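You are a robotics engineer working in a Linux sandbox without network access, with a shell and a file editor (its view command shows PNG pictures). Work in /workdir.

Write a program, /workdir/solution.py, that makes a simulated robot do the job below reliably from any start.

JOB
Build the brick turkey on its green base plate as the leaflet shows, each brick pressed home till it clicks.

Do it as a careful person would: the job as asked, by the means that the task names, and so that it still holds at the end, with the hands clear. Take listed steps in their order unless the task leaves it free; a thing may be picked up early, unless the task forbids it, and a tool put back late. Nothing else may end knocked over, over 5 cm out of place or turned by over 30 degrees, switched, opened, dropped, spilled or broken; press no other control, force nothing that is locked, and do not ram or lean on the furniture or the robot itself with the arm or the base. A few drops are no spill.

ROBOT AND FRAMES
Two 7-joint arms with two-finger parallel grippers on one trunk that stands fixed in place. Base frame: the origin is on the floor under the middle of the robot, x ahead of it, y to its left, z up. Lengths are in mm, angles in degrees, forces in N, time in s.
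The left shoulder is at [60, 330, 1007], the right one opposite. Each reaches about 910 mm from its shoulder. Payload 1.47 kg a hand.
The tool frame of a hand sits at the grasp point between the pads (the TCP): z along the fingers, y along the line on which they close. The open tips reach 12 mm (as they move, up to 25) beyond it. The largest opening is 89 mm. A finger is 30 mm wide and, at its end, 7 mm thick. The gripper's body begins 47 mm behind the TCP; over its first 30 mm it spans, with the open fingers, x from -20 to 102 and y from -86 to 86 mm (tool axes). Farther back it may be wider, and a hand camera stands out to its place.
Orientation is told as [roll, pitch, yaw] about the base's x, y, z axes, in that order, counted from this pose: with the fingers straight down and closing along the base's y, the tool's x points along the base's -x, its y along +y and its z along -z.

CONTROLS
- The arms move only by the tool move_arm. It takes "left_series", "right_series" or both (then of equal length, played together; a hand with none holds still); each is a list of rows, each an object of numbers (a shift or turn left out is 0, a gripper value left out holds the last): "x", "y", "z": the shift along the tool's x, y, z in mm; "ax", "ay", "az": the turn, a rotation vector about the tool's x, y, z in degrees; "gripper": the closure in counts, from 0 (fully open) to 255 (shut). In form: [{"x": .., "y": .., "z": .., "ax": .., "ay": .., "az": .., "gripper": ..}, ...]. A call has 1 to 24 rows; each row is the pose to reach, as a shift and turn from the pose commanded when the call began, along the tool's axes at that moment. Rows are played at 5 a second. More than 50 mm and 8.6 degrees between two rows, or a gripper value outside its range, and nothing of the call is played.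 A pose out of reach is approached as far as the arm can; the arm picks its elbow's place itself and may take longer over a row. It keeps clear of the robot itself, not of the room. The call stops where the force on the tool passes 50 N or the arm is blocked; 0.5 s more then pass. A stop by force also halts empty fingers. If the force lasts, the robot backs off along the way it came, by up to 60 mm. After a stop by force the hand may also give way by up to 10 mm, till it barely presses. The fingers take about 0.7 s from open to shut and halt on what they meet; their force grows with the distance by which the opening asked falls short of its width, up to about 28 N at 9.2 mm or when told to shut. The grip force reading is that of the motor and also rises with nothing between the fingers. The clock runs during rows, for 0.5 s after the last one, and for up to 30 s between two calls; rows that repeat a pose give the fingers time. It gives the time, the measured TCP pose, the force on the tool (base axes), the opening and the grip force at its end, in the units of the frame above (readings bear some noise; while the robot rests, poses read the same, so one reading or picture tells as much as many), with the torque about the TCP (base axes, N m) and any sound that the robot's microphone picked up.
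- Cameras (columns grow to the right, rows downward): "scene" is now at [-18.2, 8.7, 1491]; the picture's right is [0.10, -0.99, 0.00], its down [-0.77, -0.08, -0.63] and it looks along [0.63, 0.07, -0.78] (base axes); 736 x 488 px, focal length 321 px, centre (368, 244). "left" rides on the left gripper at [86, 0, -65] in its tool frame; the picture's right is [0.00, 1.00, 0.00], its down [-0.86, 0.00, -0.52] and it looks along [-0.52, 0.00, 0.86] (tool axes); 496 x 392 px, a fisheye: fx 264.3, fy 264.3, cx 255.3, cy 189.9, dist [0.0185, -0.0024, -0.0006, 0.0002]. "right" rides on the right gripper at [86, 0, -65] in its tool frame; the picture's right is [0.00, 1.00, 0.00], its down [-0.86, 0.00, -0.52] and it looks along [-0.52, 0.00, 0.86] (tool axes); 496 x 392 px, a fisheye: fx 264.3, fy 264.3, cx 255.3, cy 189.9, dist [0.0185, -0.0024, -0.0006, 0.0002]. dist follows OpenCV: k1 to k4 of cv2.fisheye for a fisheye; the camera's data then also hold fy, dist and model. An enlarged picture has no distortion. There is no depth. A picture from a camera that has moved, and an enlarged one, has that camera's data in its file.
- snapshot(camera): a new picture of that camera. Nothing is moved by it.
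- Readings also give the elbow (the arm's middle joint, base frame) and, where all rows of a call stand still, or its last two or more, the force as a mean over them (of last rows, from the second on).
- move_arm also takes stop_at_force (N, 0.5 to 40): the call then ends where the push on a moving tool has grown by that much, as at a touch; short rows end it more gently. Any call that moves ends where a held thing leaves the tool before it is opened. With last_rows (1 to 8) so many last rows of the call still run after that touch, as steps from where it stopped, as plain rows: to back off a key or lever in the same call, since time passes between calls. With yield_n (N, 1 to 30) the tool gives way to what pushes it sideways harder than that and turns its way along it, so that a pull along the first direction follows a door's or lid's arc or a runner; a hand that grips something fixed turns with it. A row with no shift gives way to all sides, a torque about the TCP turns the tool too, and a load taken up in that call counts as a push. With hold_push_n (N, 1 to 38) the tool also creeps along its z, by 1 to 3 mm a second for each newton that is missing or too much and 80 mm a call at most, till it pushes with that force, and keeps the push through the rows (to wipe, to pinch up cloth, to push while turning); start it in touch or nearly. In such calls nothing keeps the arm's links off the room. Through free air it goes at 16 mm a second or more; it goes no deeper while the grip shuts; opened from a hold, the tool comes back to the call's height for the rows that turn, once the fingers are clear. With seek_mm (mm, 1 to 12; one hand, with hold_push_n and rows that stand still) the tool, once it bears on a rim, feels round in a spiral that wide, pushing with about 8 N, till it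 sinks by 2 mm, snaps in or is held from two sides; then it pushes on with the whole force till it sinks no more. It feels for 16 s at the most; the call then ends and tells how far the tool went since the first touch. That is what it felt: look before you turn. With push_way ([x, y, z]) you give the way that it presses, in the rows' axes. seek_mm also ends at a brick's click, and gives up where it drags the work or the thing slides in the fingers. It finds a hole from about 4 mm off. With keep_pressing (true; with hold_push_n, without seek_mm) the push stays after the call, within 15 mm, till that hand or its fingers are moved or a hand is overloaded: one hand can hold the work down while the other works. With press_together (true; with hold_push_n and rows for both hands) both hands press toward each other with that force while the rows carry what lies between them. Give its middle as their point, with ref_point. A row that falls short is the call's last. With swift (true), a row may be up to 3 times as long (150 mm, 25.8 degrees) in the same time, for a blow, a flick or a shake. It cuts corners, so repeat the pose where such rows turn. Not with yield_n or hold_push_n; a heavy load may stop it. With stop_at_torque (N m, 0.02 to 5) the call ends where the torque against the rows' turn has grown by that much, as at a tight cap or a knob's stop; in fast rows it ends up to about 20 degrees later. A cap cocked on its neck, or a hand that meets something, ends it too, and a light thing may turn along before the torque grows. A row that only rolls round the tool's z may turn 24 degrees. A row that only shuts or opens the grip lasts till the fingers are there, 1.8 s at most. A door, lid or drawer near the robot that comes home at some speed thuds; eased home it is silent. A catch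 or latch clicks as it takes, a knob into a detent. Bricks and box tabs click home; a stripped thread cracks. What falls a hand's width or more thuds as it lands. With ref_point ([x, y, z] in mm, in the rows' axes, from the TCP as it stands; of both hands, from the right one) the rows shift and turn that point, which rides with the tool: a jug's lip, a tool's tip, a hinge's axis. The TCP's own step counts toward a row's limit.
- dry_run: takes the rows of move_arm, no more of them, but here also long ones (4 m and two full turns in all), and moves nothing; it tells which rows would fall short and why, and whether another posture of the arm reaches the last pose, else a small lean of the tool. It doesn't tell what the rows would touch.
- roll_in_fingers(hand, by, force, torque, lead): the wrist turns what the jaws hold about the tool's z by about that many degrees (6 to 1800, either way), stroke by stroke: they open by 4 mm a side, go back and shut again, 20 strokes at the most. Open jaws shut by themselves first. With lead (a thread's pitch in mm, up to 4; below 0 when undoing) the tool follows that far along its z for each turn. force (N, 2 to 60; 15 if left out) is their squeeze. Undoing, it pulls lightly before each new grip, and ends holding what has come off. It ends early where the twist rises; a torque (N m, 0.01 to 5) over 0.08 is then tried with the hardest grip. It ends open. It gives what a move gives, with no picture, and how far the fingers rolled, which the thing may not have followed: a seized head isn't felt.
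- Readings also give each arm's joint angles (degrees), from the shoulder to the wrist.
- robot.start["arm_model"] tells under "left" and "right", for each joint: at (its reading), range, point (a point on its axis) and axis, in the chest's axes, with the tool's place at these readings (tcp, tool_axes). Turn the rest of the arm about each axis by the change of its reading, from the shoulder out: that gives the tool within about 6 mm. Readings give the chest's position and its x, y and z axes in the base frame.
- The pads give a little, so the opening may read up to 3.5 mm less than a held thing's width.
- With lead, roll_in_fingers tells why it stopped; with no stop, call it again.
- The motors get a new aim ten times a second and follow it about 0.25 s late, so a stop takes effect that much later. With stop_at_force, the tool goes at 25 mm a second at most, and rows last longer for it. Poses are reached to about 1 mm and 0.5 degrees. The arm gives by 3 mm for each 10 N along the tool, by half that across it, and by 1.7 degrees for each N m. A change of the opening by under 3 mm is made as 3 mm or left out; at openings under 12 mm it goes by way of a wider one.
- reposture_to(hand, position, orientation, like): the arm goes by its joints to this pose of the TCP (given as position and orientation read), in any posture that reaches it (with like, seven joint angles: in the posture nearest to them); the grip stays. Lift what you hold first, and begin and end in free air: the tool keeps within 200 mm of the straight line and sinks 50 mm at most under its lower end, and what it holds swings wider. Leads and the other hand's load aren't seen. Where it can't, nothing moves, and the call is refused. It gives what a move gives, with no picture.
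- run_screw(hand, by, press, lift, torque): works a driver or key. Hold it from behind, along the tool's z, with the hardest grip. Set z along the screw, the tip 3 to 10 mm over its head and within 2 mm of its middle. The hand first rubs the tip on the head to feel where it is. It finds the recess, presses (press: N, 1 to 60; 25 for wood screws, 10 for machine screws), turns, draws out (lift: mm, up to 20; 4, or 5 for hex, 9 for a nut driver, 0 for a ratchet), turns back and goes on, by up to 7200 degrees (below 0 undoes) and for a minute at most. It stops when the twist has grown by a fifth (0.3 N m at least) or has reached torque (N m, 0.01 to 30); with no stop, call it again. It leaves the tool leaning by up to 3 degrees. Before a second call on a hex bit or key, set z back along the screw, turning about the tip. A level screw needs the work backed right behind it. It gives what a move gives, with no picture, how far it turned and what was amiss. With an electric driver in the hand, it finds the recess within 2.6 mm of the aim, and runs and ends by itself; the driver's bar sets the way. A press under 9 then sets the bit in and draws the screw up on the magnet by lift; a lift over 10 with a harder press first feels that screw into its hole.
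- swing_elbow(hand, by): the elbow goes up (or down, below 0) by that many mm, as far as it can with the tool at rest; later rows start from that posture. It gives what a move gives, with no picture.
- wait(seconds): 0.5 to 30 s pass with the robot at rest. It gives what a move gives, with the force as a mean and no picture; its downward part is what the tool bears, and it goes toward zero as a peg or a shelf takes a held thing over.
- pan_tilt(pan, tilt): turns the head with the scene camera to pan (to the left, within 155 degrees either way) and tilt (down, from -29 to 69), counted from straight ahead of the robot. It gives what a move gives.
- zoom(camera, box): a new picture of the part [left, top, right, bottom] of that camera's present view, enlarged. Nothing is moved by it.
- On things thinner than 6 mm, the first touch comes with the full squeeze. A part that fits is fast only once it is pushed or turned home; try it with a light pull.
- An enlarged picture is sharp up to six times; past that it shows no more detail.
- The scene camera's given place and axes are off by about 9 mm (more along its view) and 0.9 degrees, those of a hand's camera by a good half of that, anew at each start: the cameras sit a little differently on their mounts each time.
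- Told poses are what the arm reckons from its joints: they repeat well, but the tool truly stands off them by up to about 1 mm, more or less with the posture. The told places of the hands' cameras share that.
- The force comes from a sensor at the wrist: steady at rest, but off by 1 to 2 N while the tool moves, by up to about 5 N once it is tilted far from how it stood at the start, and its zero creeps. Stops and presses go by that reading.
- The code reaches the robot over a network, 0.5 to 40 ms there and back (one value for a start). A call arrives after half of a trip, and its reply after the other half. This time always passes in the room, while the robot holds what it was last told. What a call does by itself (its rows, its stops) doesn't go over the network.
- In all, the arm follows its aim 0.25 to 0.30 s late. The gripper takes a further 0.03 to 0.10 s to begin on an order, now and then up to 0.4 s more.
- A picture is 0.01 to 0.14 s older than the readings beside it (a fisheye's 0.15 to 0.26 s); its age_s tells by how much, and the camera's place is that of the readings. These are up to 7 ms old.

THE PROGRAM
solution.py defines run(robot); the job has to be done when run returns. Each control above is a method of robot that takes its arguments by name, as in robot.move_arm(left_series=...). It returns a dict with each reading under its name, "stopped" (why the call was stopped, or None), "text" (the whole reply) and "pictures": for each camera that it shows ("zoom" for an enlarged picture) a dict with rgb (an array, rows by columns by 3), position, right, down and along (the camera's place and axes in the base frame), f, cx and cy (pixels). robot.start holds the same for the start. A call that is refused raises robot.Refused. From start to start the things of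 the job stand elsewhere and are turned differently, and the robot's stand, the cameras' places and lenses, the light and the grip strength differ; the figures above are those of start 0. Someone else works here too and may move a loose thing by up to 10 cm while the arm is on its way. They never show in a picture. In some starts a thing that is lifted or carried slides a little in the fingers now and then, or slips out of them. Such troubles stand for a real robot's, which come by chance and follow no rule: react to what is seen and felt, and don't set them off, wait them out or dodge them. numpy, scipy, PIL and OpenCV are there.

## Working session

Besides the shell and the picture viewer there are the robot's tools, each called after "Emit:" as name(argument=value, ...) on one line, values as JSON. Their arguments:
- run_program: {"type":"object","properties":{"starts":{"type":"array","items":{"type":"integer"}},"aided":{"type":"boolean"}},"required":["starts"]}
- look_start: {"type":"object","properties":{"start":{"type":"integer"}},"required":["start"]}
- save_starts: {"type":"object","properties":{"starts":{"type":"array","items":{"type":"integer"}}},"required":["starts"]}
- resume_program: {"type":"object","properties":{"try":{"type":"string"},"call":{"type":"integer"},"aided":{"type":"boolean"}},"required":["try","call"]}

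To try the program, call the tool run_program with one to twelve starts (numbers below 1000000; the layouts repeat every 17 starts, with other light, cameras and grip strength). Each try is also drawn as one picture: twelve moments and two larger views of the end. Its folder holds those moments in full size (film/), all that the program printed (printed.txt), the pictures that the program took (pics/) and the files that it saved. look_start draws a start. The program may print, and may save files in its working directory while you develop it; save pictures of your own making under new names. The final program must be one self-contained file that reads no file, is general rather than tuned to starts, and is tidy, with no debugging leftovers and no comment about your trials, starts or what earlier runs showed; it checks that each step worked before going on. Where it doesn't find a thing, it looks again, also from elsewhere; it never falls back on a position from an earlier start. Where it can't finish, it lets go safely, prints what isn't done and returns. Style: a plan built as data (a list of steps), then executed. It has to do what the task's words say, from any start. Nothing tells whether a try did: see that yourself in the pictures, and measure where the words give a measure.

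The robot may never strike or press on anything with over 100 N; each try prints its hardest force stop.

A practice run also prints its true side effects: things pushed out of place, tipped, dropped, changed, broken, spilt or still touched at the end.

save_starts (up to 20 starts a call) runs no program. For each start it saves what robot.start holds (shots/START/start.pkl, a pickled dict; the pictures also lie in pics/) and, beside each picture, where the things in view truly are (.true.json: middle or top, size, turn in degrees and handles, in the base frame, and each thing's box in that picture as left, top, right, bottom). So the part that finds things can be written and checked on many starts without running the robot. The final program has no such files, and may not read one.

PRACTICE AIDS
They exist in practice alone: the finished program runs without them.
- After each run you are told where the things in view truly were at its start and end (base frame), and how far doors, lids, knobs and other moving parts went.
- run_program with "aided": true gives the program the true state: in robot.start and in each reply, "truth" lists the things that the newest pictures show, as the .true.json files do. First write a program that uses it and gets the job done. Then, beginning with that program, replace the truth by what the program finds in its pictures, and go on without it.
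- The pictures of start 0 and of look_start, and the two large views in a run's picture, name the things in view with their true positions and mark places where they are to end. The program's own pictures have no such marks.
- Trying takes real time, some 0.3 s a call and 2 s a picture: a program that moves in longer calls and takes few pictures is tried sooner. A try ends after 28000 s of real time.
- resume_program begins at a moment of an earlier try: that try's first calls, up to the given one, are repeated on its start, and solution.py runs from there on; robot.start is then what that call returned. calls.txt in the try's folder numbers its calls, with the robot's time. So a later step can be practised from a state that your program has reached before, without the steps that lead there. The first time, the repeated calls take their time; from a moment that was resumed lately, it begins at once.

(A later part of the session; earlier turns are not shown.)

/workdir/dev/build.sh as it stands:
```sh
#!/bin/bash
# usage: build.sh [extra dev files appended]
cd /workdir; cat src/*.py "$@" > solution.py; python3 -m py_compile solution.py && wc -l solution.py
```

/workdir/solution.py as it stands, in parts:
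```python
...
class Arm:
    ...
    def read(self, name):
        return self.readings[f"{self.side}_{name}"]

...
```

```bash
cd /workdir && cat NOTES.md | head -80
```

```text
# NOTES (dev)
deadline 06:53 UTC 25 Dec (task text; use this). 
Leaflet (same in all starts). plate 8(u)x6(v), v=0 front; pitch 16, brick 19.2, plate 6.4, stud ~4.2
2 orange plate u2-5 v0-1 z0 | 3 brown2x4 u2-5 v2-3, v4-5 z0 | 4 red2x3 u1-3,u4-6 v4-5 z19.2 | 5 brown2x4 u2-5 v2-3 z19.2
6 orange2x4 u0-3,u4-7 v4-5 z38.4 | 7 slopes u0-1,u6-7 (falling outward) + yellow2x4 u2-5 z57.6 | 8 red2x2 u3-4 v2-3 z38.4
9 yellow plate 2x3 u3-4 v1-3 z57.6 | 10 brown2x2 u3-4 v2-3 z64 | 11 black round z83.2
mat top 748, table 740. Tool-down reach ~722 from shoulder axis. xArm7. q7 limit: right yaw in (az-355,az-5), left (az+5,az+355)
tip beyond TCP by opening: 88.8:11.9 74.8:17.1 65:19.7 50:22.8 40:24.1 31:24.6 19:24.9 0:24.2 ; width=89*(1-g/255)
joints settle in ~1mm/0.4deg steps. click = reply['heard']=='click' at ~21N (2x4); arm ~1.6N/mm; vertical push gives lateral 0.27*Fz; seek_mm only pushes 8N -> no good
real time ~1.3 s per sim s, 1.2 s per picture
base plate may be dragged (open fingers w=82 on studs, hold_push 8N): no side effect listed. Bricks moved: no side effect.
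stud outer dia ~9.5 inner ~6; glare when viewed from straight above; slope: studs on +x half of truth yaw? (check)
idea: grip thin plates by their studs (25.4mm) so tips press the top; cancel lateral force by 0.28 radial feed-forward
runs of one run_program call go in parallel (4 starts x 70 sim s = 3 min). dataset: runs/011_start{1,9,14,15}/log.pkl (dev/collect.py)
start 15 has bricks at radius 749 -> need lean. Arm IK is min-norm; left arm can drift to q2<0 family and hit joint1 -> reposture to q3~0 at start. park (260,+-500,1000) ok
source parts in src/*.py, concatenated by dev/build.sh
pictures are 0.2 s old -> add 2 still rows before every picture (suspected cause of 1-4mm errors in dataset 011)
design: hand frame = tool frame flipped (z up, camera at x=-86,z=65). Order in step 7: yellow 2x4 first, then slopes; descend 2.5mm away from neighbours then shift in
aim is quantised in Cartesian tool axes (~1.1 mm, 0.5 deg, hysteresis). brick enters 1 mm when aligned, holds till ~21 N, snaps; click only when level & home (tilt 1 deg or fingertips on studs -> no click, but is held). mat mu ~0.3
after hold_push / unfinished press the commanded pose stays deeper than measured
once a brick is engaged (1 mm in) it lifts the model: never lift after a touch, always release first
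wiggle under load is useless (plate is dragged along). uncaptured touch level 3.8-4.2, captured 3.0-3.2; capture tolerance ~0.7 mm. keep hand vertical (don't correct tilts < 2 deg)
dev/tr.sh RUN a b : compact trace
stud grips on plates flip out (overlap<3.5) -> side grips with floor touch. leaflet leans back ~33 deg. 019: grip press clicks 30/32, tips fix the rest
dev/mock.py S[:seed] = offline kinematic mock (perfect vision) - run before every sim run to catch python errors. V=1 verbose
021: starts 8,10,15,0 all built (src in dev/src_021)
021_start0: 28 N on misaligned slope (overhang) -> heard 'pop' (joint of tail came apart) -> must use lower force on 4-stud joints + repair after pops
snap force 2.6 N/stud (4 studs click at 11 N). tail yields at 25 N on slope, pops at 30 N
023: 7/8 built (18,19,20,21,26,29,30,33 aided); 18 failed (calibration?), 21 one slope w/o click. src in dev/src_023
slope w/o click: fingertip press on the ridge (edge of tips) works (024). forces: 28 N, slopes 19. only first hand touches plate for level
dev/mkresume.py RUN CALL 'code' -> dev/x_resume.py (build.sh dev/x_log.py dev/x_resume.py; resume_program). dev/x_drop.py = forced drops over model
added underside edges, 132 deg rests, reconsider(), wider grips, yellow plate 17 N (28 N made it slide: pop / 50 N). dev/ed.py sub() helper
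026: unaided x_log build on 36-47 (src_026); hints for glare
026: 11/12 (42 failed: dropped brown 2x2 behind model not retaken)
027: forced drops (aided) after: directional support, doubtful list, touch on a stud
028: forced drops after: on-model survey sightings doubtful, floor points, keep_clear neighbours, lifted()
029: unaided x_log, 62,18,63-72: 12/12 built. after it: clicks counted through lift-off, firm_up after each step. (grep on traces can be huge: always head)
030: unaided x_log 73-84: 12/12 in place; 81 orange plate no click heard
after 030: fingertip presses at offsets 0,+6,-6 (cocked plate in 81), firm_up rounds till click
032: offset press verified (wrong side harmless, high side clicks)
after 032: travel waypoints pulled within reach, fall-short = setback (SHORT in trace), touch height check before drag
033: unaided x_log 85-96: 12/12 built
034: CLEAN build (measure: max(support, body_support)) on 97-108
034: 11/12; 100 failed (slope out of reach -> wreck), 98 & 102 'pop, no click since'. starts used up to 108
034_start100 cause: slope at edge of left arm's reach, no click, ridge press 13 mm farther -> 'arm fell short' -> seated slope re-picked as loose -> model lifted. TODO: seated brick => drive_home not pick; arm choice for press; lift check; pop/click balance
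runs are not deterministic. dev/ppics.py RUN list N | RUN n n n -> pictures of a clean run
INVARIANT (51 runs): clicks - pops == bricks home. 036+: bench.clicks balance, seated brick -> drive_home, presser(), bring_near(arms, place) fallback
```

```bash
cd /workdir && cat src/00_head.py src/10_geometry.py src/20_kinds.py src/30_view.py
```

```text
"""Builds the brick turkey of the leaflet on its green base plate.

Lengths are in mm, angles in degrees, forces in N, and poses are 4 x 4 matrices in the base frame.
"""
from collections import Counter
from contextlib import suppress
from dataclasses import dataclass
from functools import cache, cached_property
from itertools import product

import cv2
import numpy as np
from numpy.linalg import inv, norm
from scipy.linalg import eigvalsh
from scipy.optimize import least_squares
from scipy.spatial import ConvexHull
from scipy.spatial.distance import cdist
from scipy.spatial.transform import Rotation

PITCH, PLAY = 16.0, 0.3
BRICK_H, PLATE_H, SLOPE_LIP = 19.2, 6.4, 6.8
STUD_H, STUD_R, HOLE_R = 4.15, 4.6, 2.9
WALL, TUBE_R = 3.0, 6.55
TABLE_GUESS, MAT_THICKNESS = 750.0, 8.0
UP = np.array([0.0, 0.0, 1.0])


# ---------------------------------------------------------------- poses

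def pose(position=(0, 0, 0), yaw=0.0, tilt=(0, 0, 0)):
    """A 4 x 4 pose: turned by yaw about z, then by the rotation vector tilt (degrees)."""
    matrix = np.eye(4)
    turn = Rotation.from_rotvec(tilt, degrees=True) * Rotation.from_euler("z", yaw, degrees=True)
    matrix[:3, :3] = turn.as_matrix()
    matrix[:3, 3] = position
    return matrix


def apply(frame, points):
    return np.asarray(points) @ frame[:3, :3].T + frame[:3, 3]


def nudged(frame, change):
    """The frame shifted by change[:3] and turned about its origin by change[3:], in outer axes."""
    result = pose(tilt=change[3:]) @ frame
    result[:3, 3] = frame[:3, 3] + change[:3]
    return result


def raised(frame, height):
    return pose((0, 0, height)) @ frame


def difference(frame, reference):
    """The change that nudges reference into frame."""
    turn = Rotation.from_matrix(frame[:3, :3] @ reference[:3, :3].T).as_rotvec(degrees=True)
    return np.r_[frame[:3, 3] - reference[:3, 3], turn]


def yaw_of(frame):
    return np.degrees(np.arctan2(frame[1, 0] - frame[0, 1], frame[0, 0] + frame[1, 1]))


def tilt_of(frame):
    return np.degrees(np.arccos(np.clip(frame[2, 2], -1, 1)))


def levelled(frame, height):
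    return pose((*frame[:2, 3], height), yaw_of(frame))


def wrapped(angle):
    return (angle + 180) % 360 - 180


def heading(angle):
    return np.array([np.cos(np.radians(angle)), np.sin(np.radians(angle))])


# ---------------------------------------------------------------- shapes

class Solid:
    """A convex body."""

    def __init__(self, corners):
        self.corners = np.array(corners, float)
        self.planes = np.unique(ConvexHull(self.corners).equations.round(6), axis=0)

    @classmethod
    def box(cls, xs, ys, zs):
        return cls(list(product(xs, ys, zs)))

    def distance(self, points):
        """About how far the points lie outside; negative inside."""
        return (points @ self.planes[:, :3].T + self.planes[:, 3]).max(axis=1)

    def hides(self, points, eye):
        """Whether the sight lines from the points to the eye pass through the body."""
        start = points @ self.planes[:, :3].T + self.planes[:, 3] + 0.15
        rate = (eye - points) @ self.planes[:, :3].T
        crossing = -start / np.where(abs(rate) < 1e-9, 1e-9, rate)
        enter = np.where(rate < 0, crossing, 0).max(axis=1).clip(0)
        leave = np.where(rate >= 0, crossing, 1).min(axis=1)
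        return enter < leave


class Kind:
    """A kind of brick. Its origin is the middle of its underside, x runs along its length,
    and a slope falls toward +x."""

    def __init__(self, name, colour, length, width, height, form="box"):
        self.name, self.colour, self.height, self.form = name, colour, height, form
        self.half = np.array([length, width]) * PITCH / 2 - PLAY
        self.radius = self.half[0] if form == "round" else float(np.hypot(*self.half))
        self.period = 360 if form == "slope" else 90 if length == width else 180
        cells = [(np.arange(n) - (n - 1) / 2) * PITCH for n in (length, width)]
        self.studs = np.array([c for c in product(*cells) if form != "slope" or c[0] < 0])
        x, y = self.half
        if form == "round":
            outline = [(*(x * heading(a)), 0) for a in range(0, 360, 10)]
            depth = (0, 0, height)
        else:
            roof = [(x, SLOPE_LIP), (0, height)] if form == "slope" else [(x, height)]
            outline = [(a, -y, b) for a, b in [(-x, height), (-x, 0), (x, 0)] + roof]
            depth = (0, 2 * y, 0)
        outline, depth = np.array(outline, float), np.array(depth, float)
        self.body = Solid(np.r_[outline, outline + depth])
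        tops = [(*(stud + STUD_R * heading(a)), height + STUD_H) for stud in self.studs for a in range(0, 360, 90)]
        points = np.r_[self.body.corners, tops]
        self.hull = points[ConvexHull(points).vertices]
        edges = self._body_edges(outline, depth)
        rims = self._rims(self.studs, height + STUD_H, UP, STUD_R, HOLE_R)
        tubes = product(*[(row[1:] + row[:-1]) / 2 for row in cells])
        underside = self._rims(tubes, 0, -UP, TUBE_R, STUD_R)
        underside += [(point * np.r_[1 - WALL / self.half, 0], *rest) for point, *rest in edges if point[2] == 0]
        self.points, self.tangents, *self.faces = np.array(edges + rims + underside).transpose(1, 0, 2)
        self.detail = np.arange(len(self.points)) >= len(edges)
        self.surface = self.points[:len(edges + rims)]

    @staticmethod
    def _body_edges(outline, depth):
        """Points along the edges of a prism, each with its direction and its two faces' normals."""
        axis = depth / norm(depth)
        sides = np.roll(outline, -1, axis=0) - outline
        normals = np.cross(sides, axis) / norm(sides, axis=1)[:, None]
        normals *= np.sign(normals[0] @ (outline[0] - outline.mean(axis=0)))
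        edges = []
        for i, (corner, side, normal) in enumerate(zip(outline, sides, normals)):
            for start, line, other in ((corner, side, -axis), (corner + depth, side, axis),
                                       (corner, depth, normals[i - 1])):
                count = max(1, round(norm(line) / 2))
                edges += [(start + line * (k + 0.5) / count, line / norm(line), normal, other)
                          for k in range(count)]
        return edges

    @staticmethod
    def _rims(centres, level, normal, outer, inner):
        """The same for the ends of hollow studs or tubes."""
        rims = []
        for centre, (radius, facing, count) in product(centres, ((outer, 1, 12), (inner, -1, 8))):
            for angle in np.arange(count) * 360 / count:
                out = np.r_[heading(angle), 0]
                rims.append((np.r_[centre, level] + radius * out, np.cross(UP, out), normal, facing * out))
        return rims

    def distinct(self, tilts):
        """Those of the tilts that no symmetry of the brick turns into one another. A round brick
        may have rolled on from there."""
        tilts = [t for t in tilts if np.degrees(np.arctan2(t[1], t[0])).round() % 360 < self.period]
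        rolls = (22, 45, 67) if self.form == "round" else ()
        return tilts + [apply(pose(yaw=roll), t) for t, roll in product(tilts, rolls) if 45 < norm(t) < 180]

    def facing(self, eye):
        """Which edge points show as an edge from this eye: creases that face it, and outlines.
        Studs and tubes don't, at a grazing angle."""
        sight = eye - self.points
        a, b = ((sight * normal).sum(axis=1) > 0 for normal in self.faces)
        crease = (self.faces[0] * self.faces[1]).sum(axis=1) < 0.9
        return np.where(crease, a | b, a ^ b) & ~(self.detail & (abs(sight[:, 2]) < 0.3 * norm(sight, axis=1)))

    def hides(self, points, eye):
        hidden = self.body.hides(points, eye)
        for level in (self.height + STUD_H, self.height + STUD_H / 2):
            share = (level - points[:, 2]) / (eye[2] - points[:, 2])
            through = points[:, :2] + share[:, None] * (eye[:2] - points[:, :2])
            near = cdist(through, self.studs).min(axis=1) < STUD_R + 0.3
            hidden |= near & (share > 1e-3) & (share < 1)
        return hidden


BASE = Kind("green base plate", "green", 8, 6, PLATE_H)
ORANGE_PLATE = Kind("orange 2x4 plate", "orange", 4, 2, PLATE_H)
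ORANGE_4 = Kind("orange 2x4 brick", "orange", 4, 2, BRICK_H)
BROWN_4 = Kind("brown 2x4 brick", "brown", 4, 2, BRICK_H)
BROWN_2 = Kind("brown 2x2 brick", "brown", 2, 2, BRICK_H)
RED_3 = Kind("red 2x3 brick", "red", 3, 2, BRICK_H)
RED_2 = Kind("red 2x2 brick", "red", 2, 2, BRICK_H)
YELLOW_4 = Kind("yellow 2x4 brick", "yellow", 4, 2, BRICK_H)
YELLOW_SLOPE = Kind("yellow sloped brick", "yellow", 2, 2, BRICK_H, "slope")
YELLOW_PLATE = Kind("yellow 2x3 plate", "yellow", 3, 2, PLATE_H)
BLACK_ROUND = Kind("black round brick", "black", 2, 2, BRICK_H, "round")


# ---------------------------------------------------------------- pictures

EDGE_CONTRAST = 0.025


def camera_frame(picture):
    """The camera's told pose: x to the right, y down and z ahead."""
    frame = pose(picture["position"])
    axes = np.c_[picture["right"], picture["down"], picture["along"]]
    frame[:3, :3] = Rotation.from_matrix(axes).as_matrix()
    return frame


class View:
    """An undistorted picture with its camera, whose told pose is put right by correction."""

    def __init__(self, picture, correction=np.eye(4)):
        self.told = camera_frame(picture)
        self.frame = self.told @ correction
        self.focal = picture["f"]
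        self.centre = np.array([picture["cx"], picture["cy"]]) - 0.5
        self.rgb = picture["rgb"].astype(np.float32)
        self.size = np.array(self.rgb.shape[1::-1])
        smooth = cv2.GaussianBlur(self.rgb, (0, 0), 0.7)
        self.slopes = [cv2.Sobel(smooth, cv2.CV_32F, *d, scale=1 / 8) for d in ((1, 0), (0, 1))]
        self.level = cv2.GaussianBlur(norm(self.rgb, axis=2), (0, 0), 4) + 25

    @property
    def eye(self):
        return self.frame[:3, 3]

    def project(self, points, frame=None):
        local = apply(inv(self.frame if frame is None else frame), points)
        return self.centre + self.focal * local[..., :2] / np.maximum(local[..., 2:], 1)

    def contains(self, pixels, margin=3):
        return ((pixels > margin) & (pixels < self.size - 1 - margin)).all(axis=-1)

    def scale(self, point):
        """Pixels to the mm at this point."""
        return self.focal / max(1, (point - self.eye) @ self.frame[:3, 2])

    def edges_across(self, pixels, normals, reach):
        """The edges that lines through the pixels cross: their offsets and their strengths (0..1)."""
        steps = np.arange(-np.ceil(reach) - 1, np.ceil(reach) + 2)
        line = (pixels[:, None] + steps[:, None] * normals[:, None]).astype(np.float32)
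        dx, dy = (cv2.remap(slope, line, None, cv2.INTER_LINEAR) for slope in self.slopes)
        nx, ny = normals.T[:, :, None, None]
        across, along = norm(dx * nx + dy * ny, axis=2), norm(dx * ny - dy * nx, axis=2)
        before, here, after = across[:, :-2], across[:, 1:-1], across[:, 2:]
        peak = (here > before) & (here >= after)
        offsets = steps[1:-1] + peak * 0.5 * (after - before) / np.maximum(2 * here - before - after, 1e-6)
        level = cv2.remap(self.level, pixels[:, None].astype(np.float32), None, cv2.INTER_LINEAR,
                          borderMode=cv2.BORDER_REPLICATE)
        contrast = (peak * (here - 1.5 * along[:, 1:-1]).clip(0) / level) ** 2
        return offsets, contrast / (contrast + EDGE_CONTRAST ** 2)


def hidden_by(shapes, points, eye):
    """Which points lie behind one of the shapes, each a (shape, pose)."""
    hidden = np.zeros(len(points), bool)
    for shape, place in shapes:
        back = inv(place)
        hidden |= shape.hides(apply(back, points), apply(back, eye))
    return hidden


class Outline:
    """The edges that a view should show of a rigid group of parts, each a (kind, pose in the group)."""

    def __init__(self, view, parts, frame, blinds=()):
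        """blinds are (shape, pose in the base frame) of other things that may be in the way."""
        self.view = view
        columns = []
        for kind, place in parts:
            facing = kind.facing(apply(inv(frame @ place), view.eye))
            columns.append((apply(place, kind.points[facing]), kind.tangents[facing] @ place[:3, :3].T,
                            kind.detail[facing]))
        columns = [np.concatenate(column) for column in zip(*columns)]
        points = apply(frame, columns[0])
        in_front = ~hidden_by([(kind, frame @ place) for kind, place in parts], points, view.eye)
        exposed = in_front & ~hidden_by(blinds, points, view.eye)
        shown = exposed & view.contains(view.project(points))
        self.in_view = shown.sum() > max(0.9 * exposed.sum(), 0.5 * in_front.sum())
        self.points, self.tangents, self.detail = (column[shown] for column in columns)

    def match(self, frame, blur, which=slice(None)):
        """For each point: its pixel and normal, the offset of the picture's edge, and a weight."""
        points = self.points[which]
        pixels = self.view.project(apply(frame, points))
        ahead = self.view.project(apply(frame, points + 0.1 * self.tangents[which])) - pixels
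        normals = ahead[:, ::-1] * [1, -1] / np.maximum(norm(ahead, axis=1), 1e-9)[:, None]
        offsets, strengths = self.view.edges_across(pixels, normals, 2.5 * blur)
        chances = strengths * np.exp(-0.5 * (offsets / blur) ** 2)
        total = chances.sum(axis=1)
        return pixels, normals, (chances * offsets).sum(axis=1) / (total + 1e-9), total / (total + 0.25)

    def fit(self, frame, prior, spread, blurs):
        """Draws the pose onto the picture's edges, from coarse to fine (blurs, in mm), while it
        is held to the prior with the given spread in each of its six coordinates."""
        scale = self.view.scale(frame[:3, 3])
        stiffness = np.diag(1 / np.square(spread))
        for blur in blurs:
            which = ~self.detail if blur > 1.3 else np.ones(len(self.points), bool)
            if which.sum() < 8:
                continue
            blur = max(blur * scale, 0.7)
            for _ in range(3):
                pixels, normals, offsets, weights = self.match(frame, blur, which)
                moved = (self.view.project(apply(nudged(frame, 0.01 * d), self.points[which]))
                         for d in np.eye(6))
                rates = np.array([((m - pixels) * normals).sum(axis=1) / 0.01 for m in moved]).T
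                weighted = rates.T * weights / blur ** 2
                pull = weighted @ offsets + stiffness @ difference(prior, frame)
                frame = nudged(frame, np.linalg.solve(weighted @ rates + stiffness, pull))
        return frame

    def support(self, frame, which=slice(None)):
        """The share of the edges that the picture bears out. It is little more than that in the
        worst direction, so that a few parallel lines don't pass for a brick."""
        if len(self.points[which]) < 8:
            return 0.0
        blur = max(0.3 * self.view.scale(frame[:3, 3]), 0.7)
        _, normals, _, weights = self.match(frame, blur, which)
        worst = eigvalsh((normals.T * weights) @ normals, normals.T @ normals + 1e-6 * np.eye(2))[0]
        return float(min(weights.mean(), worst + 0.15) / 0.8)
```

```bash
cd /workdir && cat src/40_find.py src/55_grips.py
```

```text
# ---------------------------------------------------------------- finding things

# Ranges of hue, saturation and brightness, with the mat taken as white.
COLOURS = {
    "green": ((100, 170), (0.35, 1.0), (0.15, 2.0)),
    "red": ((-15, 12), (0.55, 1.0), (0.20, 2.0)),
    "orange": ((13, 31), (0.73, 1.0), (0.33, 2.0)),
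    "yellow": ((32, 55), (0.68, 1.0), (0.33, 2.0)),
    "brown": ((5, 36), (0.16, 0.73), (0.10, 0.52)),
    "black": ((-60, 300), (0.00, 0.33), (0.00, 0.3)),
    "white": ((-60, 300), (0.00, 0.13), (0.62, 2.0)),
}
SURELY_SEEN, CLEARLY_SEEN, FAIRLY_SEEN, BARELY_SEEN = 0.85, 0.68, 0.64, 0.52
COARSE, MEDIUM, FINE = (3, 2, 1.4), (1, 0.6), (0.4, 0.3)


def corners_of(parts, frame):
    return np.concatenate([apply(frame @ place, kind.hull) for kind, place in parts])


class Sighting:
    """A group of parts fitted to a view, starting from a guess that is good to a few mm."""

    def __init__(self, view, parts, guess, spread, blinds=()):
        self.view, self.parts = view, parts
        outline = Outline(view, parts, guess, blinds)
        fits = [outline.fit(guess, guess, spread, blurs) for blurs in (COARSE + MEDIUM, MEDIUM)]
        rough = max(fits, key=outline.support)
        self.outline = Outline(view, parts, rough, blinds)
        self.frame = self.outline.fit(rough, guess, spread, FINE)
        self.support = self.outline.support(self.frame)
        self.body_support = self.outline.support(self.frame, ~self.outline.detail)

    @property
    def evidence(self):
        """Grows with the length of the edges that the picture bears out, less those it doesn't."""
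        return len(self.outline.points) * (self.support - 0.5)

    @property
    def corners(self):
        return corners_of(self.parts, self.frame)

    def steadied(self, expected, tilt_limit, height_limit=0.0):
        """The pose fitted anew with the expected tilt and height, as far as they lie within these
        limits of what was seen: a picture tells them less well than the rest."""
        change = difference(self.frame, expected)
        if norm(change[3:5]) > tilt_limit:
            return self.frame
        free = np.array([1, 1, abs(change[2]) > height_limit, 0, 0, 1])
        guess = nudged(expected, change * free)
        return self.outline.fit(guess, guess, np.where(free, 3, 0.03), MEDIUM + FINE)


class Chart:
    """A view redrawn from above, at one cell to the mm, on the level plane through centre."""

    def __init__(self, view, centre, reach):
        self.view, self.level = view, centre[2]
        self.corner = centre[:2] - reach
        self.places = np.mgrid[:2 * reach[0] + 1, :2 * reach[1] + 1].transpose(1, 2, 0) + self.corner
        pixels = view.project(np.insert(self.places, 2, self.level, axis=2)).astype(np.float32)
        self.seen = view.contains(pixels)
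        smooth = cv2.GaussianBlur(view.rgb, (0, 0), 0.5 * max(1, view.scale(centre)))
        self.rgb = cv2.remap(smooth, pixels, None, cv2.INTER_LINEAR, borderMode=cv2.BORDER_REPLICATE)

    @cached_property
    def edges(self):
        """For each of eight directions, how strong an edge runs that way at or beside each cell."""
        dx, dy = np.gradient(self.rgb, axis=(0, 1))
        level = cv2.GaussianBlur(norm(self.rgb, axis=2), (0, 0), 3) + 25
        layers = []
        for tx, ty in (heading(22.5 * i).astype(np.float32) for i in range(8)):
            across, along = norm(dx * ty - dy * tx, axis=2), norm(dx * tx + dy * ty, axis=2)
            contrast = ((across - 1.5 * along).clip(0) / level) ** 2
            strength = self.seen * contrast / (contrast + (2 * EDGE_CONTRAST) ** 2)
            layers.append(cv2.GaussianBlur(cv2.dilate(strength, np.ones((2, 2))), (0, 0), 0.7))
        return np.array(layers)

    @cached_property
    def hsv(self):
        pixels = self.rgb[self.seen]
        white = np.median(pixels[pixels[:, 2] >= np.percentile(pixels[:, 2], 88)], axis=0)
        hsv = cv2.cvtColor(self.rgb / white, cv2.COLOR_RGB2HSV)
        hsv[..., 0] = (hsv[..., 0] + 60) % 360 - 60
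        return hsv

    def coloured(self, colour):
        low, high = np.transpose(COLOURS[colour])
        return self.seen & ((self.hsv >= low) & (self.hsv <= high)).all(axis=2)

    def covered(self, points, margin=0):
        """The cells behind the convex hull of the points, and within margin of it."""
        mask = np.zeros(self.seen.shape, np.uint8)
        hull = cv2.convexHull(self.cells(points)[:, ::-1].round().astype(np.int32))
        cv2.fillConvexPoly(mask, hull, 1)
        if margin:
            cv2.polylines(mask, [hull], True, 1, 2 * margin)
        return mask > 0

    def cells(self, points):
        """Where the points appear on the chart."""
        eye = self.view.eye
        return eye[:2] + (self.level - eye[2]) / (points[:, 2:] - eye[2]) * (points[:, :2] - eye[:2]) - self.corner

    def search(self, parts, frames, shifts, blinds=(), count=3):
        """Tries each frame at each shift, and gives the poses whose edges match best."""
        results = []
        for frame in frames:
            outline = Outline(self.view, parts, frame, blinds)
            pick = slice(None, None, 1 + len(outline.points) // 400)
            points, tangents = outline.points[pick], outline.tangents[pick]
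            if len(points) < 20:
                continue
            cells = self.cells(apply(frame, points))
            ahead = self.cells(apply(frame, points + tangents)) - cells
            direction = np.round(np.arctan2(ahead[:, 1], ahead[:, 0]) * 8 / np.pi).astype(int) % 8
            at = (np.round(cells).astype(int) + shifts[:, None]).clip(0, np.array(self.seen.shape) - 1)
            scores = self.edges[direction, at[..., 0], at[..., 1]].mean(axis=1)
            results.append((scores.max(), pose((*shifts[scores.argmax()], 0)) @ frame))
        return [frame for _, frame in sorted(results, key=lambda result: -result[0])[:count]]


def turned(frame, turns):
    return [nudged(frame, np.array([0, 0, 0, 0, 0, turn])) for turn in turns]


def disc(radius):
    return np.array([s for s in product(range(-radius, radius + 1, 2), repeat=2) if np.hypot(*s) <= radius])


def spot(view, parts, guesses, radius, spread, blinds=()):
    """The best sighting of the parts within radius of one of the guesses, or None."""
    size = int(radius + parts[0][0].radius + 45)
    chart = Chart(view, apply(guesses[0], (0, 0, parts[0][0].height)), (size, size))
    frames = guesses[:1] + chart.search(parts, guesses, disc(radius), blinds)
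    best = max((Sighting(view, parts, frame, spread, blinds) for frame in frames), key=lambda s: s.support)
    return best if min(best.support, best.body_support) > BARELY_SEEN else None


def calibrate(sightings, frame, frame_spread, camera_spread):
    """The correction of a camera's told pose, and the pose of one thing, that agree best with
    its sightings of that thing. Also gives the mean misfit in pixels."""
    seen = []
    for sighting in sightings:
        view, outline = sighting.view, sighting.outline
        pixels, normals, offsets, weights = outline.match(sighting.frame, max(0.7, 0.3 * view.scale(frame[:3, 3])))
        seen.append((view, outline.points, pixels + normals * offsets[:, None], normals * np.sqrt(weights)[:, None]))

    def misfits(x):
        correction, placed = nudged(np.eye(4), x[:6]), nudged(frame, x[6:])
        return np.concatenate([((view.project(apply(placed, points), view.told @ correction) - pixels)
                                * normals).sum(axis=1) for view, points, pixels, normals in seen])

    spread = np.r_[camera_spread, frame_spread]
    x = least_squares(lambda x: np.r_[misfits(x * spread) / 5, x], np.zeros(12)).x * spread
    return nudged(np.eye(4), x[:6]), nudged(frame, x[6:]), float(abs(misfits(x)).mean())


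def share(mask, width):
    """How much of the square round each cell is set."""
    return cv2.blur(mask.astype(np.float32), (width, width))


def largest_patch(mask):
    count, labels, stats, _ = cv2.connectedComponentsWithStats((share(mask, 7) > 0.7).astype(np.uint8))
    return labels == 1 + stats[1:, cv2.CC_STAT_AREA].argmax() if count > 1 else np.zeros_like(mask)


def resting(kind, place, yaw, tilt):
    """The pose of a brick that is tilted and turned so, and rests on the place."""
    frame = pose(yaw=yaw) @ pose(tilt=tilt)
    corners = apply(frame, kind.hull)
    frame[:3, 3] = place - np.r_[apply(frame, (0, 0, kind.height / 2))[:2], corners[:, 2].min()]
    return frame


UPRIGHT = [(0, 0, 0)]
LEANING = [(*(18 * heading(angle)), 0) for angle in range(0, 360, 90)]
TUMBLED = [(*(tilt * heading(angle)), 0) for tilt in (55, 90, 132) for angle in range(0, 360, 90)] + [(180, 0, 0)]


def identify(chart, kinds, tilts, place, shifts, blinds):
    """Sightings of bricks of these kinds, with these tilts, near the place."""
    sightings = []
    for kind in kinds:
        parts, yaws = [(kind, np.eye(4))], range(0, kind.period if tilts is UPRIGHT else 360, 10)
        frames = [resting(kind, place, yaw, tilt) for yaw, tilt in product(yaws, kind.distinct(tilts))]
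        sightings += [Sighting(chart.view, parts, frame, (8, 8, 4, 8, 8, 10), blinds)
                      for frame in chart.search(parts, frames, shifts, blinds)]
    return [sighting for sighting in sightings if sighting.outline.in_view]


def find_bricks(chart, kinds, tilts, level, free, blinds):
    """Sightings of loose bricks at the patches of their colours on the free cells of the chart."""
    found = []
    for colour in COLOURS:
        candidates = [kind for kind in kinds if kind.colour == colour]
        left = chart.coloured(colour) & free
        while candidates and (filled := share(left, 23)).max() > 0.5:
            peak = np.array(np.unravel_index(filled.argmax(), filled.shape))
            shifts = np.argwhere(filled[::2, ::2] > 0.35) * 2 - peak
            place = np.r_[peak + chart.corner, level]
            sightings = identify(chart, candidates, tilts, place, shifts[norm(shifts, axis=1) < 32], blinds)
            for sighting in sightings:
                inside, rim = chart.covered(sighting.corners), chart.covered(sighting.corners, 6)
                spill = left[rim & ~chart.covered(sighting.corners, 1)].mean()
                sighting.support -= 0.3 * max(0, spill - 0.1) + 0.3 * max(0, 0.5 - left[inside].mean())
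            left &= norm(chart.places - place[:2], axis=2) > 22
            best = max(sightings, key=lambda sighting: sighting.evidence, default=None)
            if best and best.support > BARELY_SEEN:
                found.append(best)
                left &= ~chart.covered(best.corners, 4)
    return found


# ---------------------------------------------------------------- grips

TIP_HEIGHT, PLATE_TIP_HEIGHT = 7.5, 1.7
LOOK_HEIGHT = 45.0
LEAN_BACK, LEAN_OUT, LEAN_FAR_OUT = -20, 55, 72


@dataclass
class Grip:
    """A way to hold a brick: the hand's pose in the brick's frame, and the width between the pads."""
    frame: np.ndarray
    width: float
    lean_limit: float = LEAN_OUT

    @property
    def tilt(self):
        """The brick's tilt when it is set down: none, unless the hand would have to lean too far,
        or holds it by its top and bottom."""
        axis, fingers = self.frame[:3, 1], self.frame[:3, 2]
        if abs(axis[2]) > 0.9:
            return 90 * np.cross(fingers, UP)
        lean = wrapped(np.degrees(np.arctan2(np.cross(UP, fingers) @ axis, fingers[2])) - 30) + 30
        return axis * (np.clip(lean, LEAN_BACK, self.lean_limit) - lean)


def falls_back(kind, tilt):
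    """Whether a brick that is let go on an edge, with this tilt, falls away from upright."""
    if norm(tilt) < 5:
        return False
    corners = apply(pose(tilt=tilt), kind.hull - UP * kind.height / 2)
    return corners[corners[:, 2].argmin()] @ np.cross(tilt, UP) / norm(tilt) < 1.5


@dataclass
class Way:
    """A way to take a brick. frame is the brick's pose, or one that looks the same."""
    cost: float
    arm: Arm
    brick: Brick
    frame: np.ndarray
    grip: Grip
    opening: float


def grips_for(step):
    """The grips with which the step's brick can be put in its place."""
    kind, grips = step.kind, []
    shift = apply(pose(yaw=-step.turn), (*step.hand_shift, 0))[:2]
    height = TIP_HEIGHT if kind.height >= BRICK_H else PLATE_TIP_HEIGHT
    for turn in np.subtract(step.hand_turns, step.turn):
        width = 2 * kind.half[int(turn % 180 == 0)]
        grips.append(Grip(pose((*shift, height + tip_length(width)), turn), width))
    return grips


def grips_to_move(brick):
    """Grips that will do to carry a brick elsewhere, however it lies, each with a cost."""
    kind, (x, y, z), up = brick.kind, brick.frame[:3, :3].T, brick.frame[2, :3]
    spans = [(x, 2 * kind.half[0]), (y, 2 * kind.half[1])]
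    if kind.form == "round":
        spans = [(axis, 2 * kind.radius) for axis in ([np.cross(z, UP)] if abs(z[2]) < 0.8 else [x, y, x + y, x - y])]
    spans.append((z, kind.height + STUD_H))
    up = np.sign(up) * (abs(up) == abs(up).max())
    bottom, top = np.percentile(brick.corners[:, 2], (0, 100))
    leans, shifts, rises = (0, -11, 11, -20, 20, -28, 28), (0, -7, 7, -13, 13), range(0, 13, 3)
    for (axis, width), sign, lean, shift, rise in product(spans, (1, -1), leans, shifts, rises):
        across = sign * axis / norm(axis)
        if abs(across[2]) > 0.45:
            continue
        ahead = np.cross(across, UP) / norm(np.cross(across, UP))
        tips = pose(brick.centre + STUD_H / 2 * z + shift * ahead)
        tips[:3, :3] = np.c_[ahead, across, np.cross(ahead, across)] @ pose(tilt=(0, lean, 0))[:3, :3]
        tips[2, 3] = max(bottom + 1 + abs(tips[2, :2]) @ (15, width / 2 + 7), top - 35) + rise
        tips = inv(brick.frame) @ tips
        by_lip = kind.form == "slope" and axis is x and up[2] > 0
        overlap = (SLOPE_LIP if by_lip else (kind.body.corners @ up).max()) - tips[:3, 3] @ up
        if overlap > 2:
            grip = Grip(tips @ pose(tip_length(width) * UP), width)
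            cost = shift ** 2 + 5 * (abs(lean) + abs(rise - 6)) + 150 * max(0, 5 - overlap) + 15 * max(0, 10 - overlap)
            if falls_back(kind, grip.tilt):
                grip.lean_limit, cost = LEAN_FAR_OUT, cost + 400
            yield grip, cost + 10 * norm(grip.tilt) + 1000 * falls_back(kind, grip.tilt)


def symmetries(brick):
    return [brick.frame @ pose(yaw=turn) for turn in range(0, 360, brick.kind.period)]
```

```bash
cd /workdir && dev/build.sh && awk 'length>120' solution.py | wc -l && python3 - <<'EOF'
import ast,re,collections
src=open('/workdir/solution.py').read()
t=ast.parse(src)
names=set()
for n in ast.walk(t):
    if isinstance(n,(ast.FunctionDef,ast.ClassDef)): names.add(n.name)
    if isinstance(n,ast.alias): names.add((n.asname or n.name))
    if isinstance(n,ast.Attribute) and isinstance(n.ctx,ast.Store): names.add(n.attr)
for n in t.body:
    if isinstance(n,ast.Assign):
        for x in ast.walk(n.targets[0]):
            if isinstance(x,ast.Name): names.add(x.id)
for n in sorted(names):
    if len(re.findall(r'\b'+re.escape(n)+r'\b',src))<2: print('unused?',n)
print([w for w in ('open(','pickle','truth','trial','debug','start 1','TODO') if w in src])
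EOF
ls pics | head -40; ls runs | head -20
```

```text
1748 solution.py
0
unused? __str__
unused? run
[]
a.png
b.png
002_start1
003_start0
004_start0
005_start0
006_start0
007_start0
008_start5
009_start5
010_start5
011_start1
011_start14
011_start15
011_start9
012_start0
012_start2
013_start5
014_start5
015_start0
015_start5
015_start7
```

```bash
cd /workdir && ls runs/002_start1 runs/002_start1/pics runs/003_start0/pics | head -60; cat runs/002_start1/solution.py | head -40
```

```text
runs/002_start1:
pics

runs/002_start1/pics:
000_left.json
000_left.png
000_right.json
000_right.png
000_scene.json
000_scene.png

runs/003_start0/pics:
000_left.json
000_left.png
000_right.json
000_right.png
000_scene.json
000_scene.png
002_scene.json
002_scene.png
003_zoom.json
003_zoom.png
004_zoom.json
004_zoom.pngcat: runs/002_start1/solution.py: No such file or directory
```

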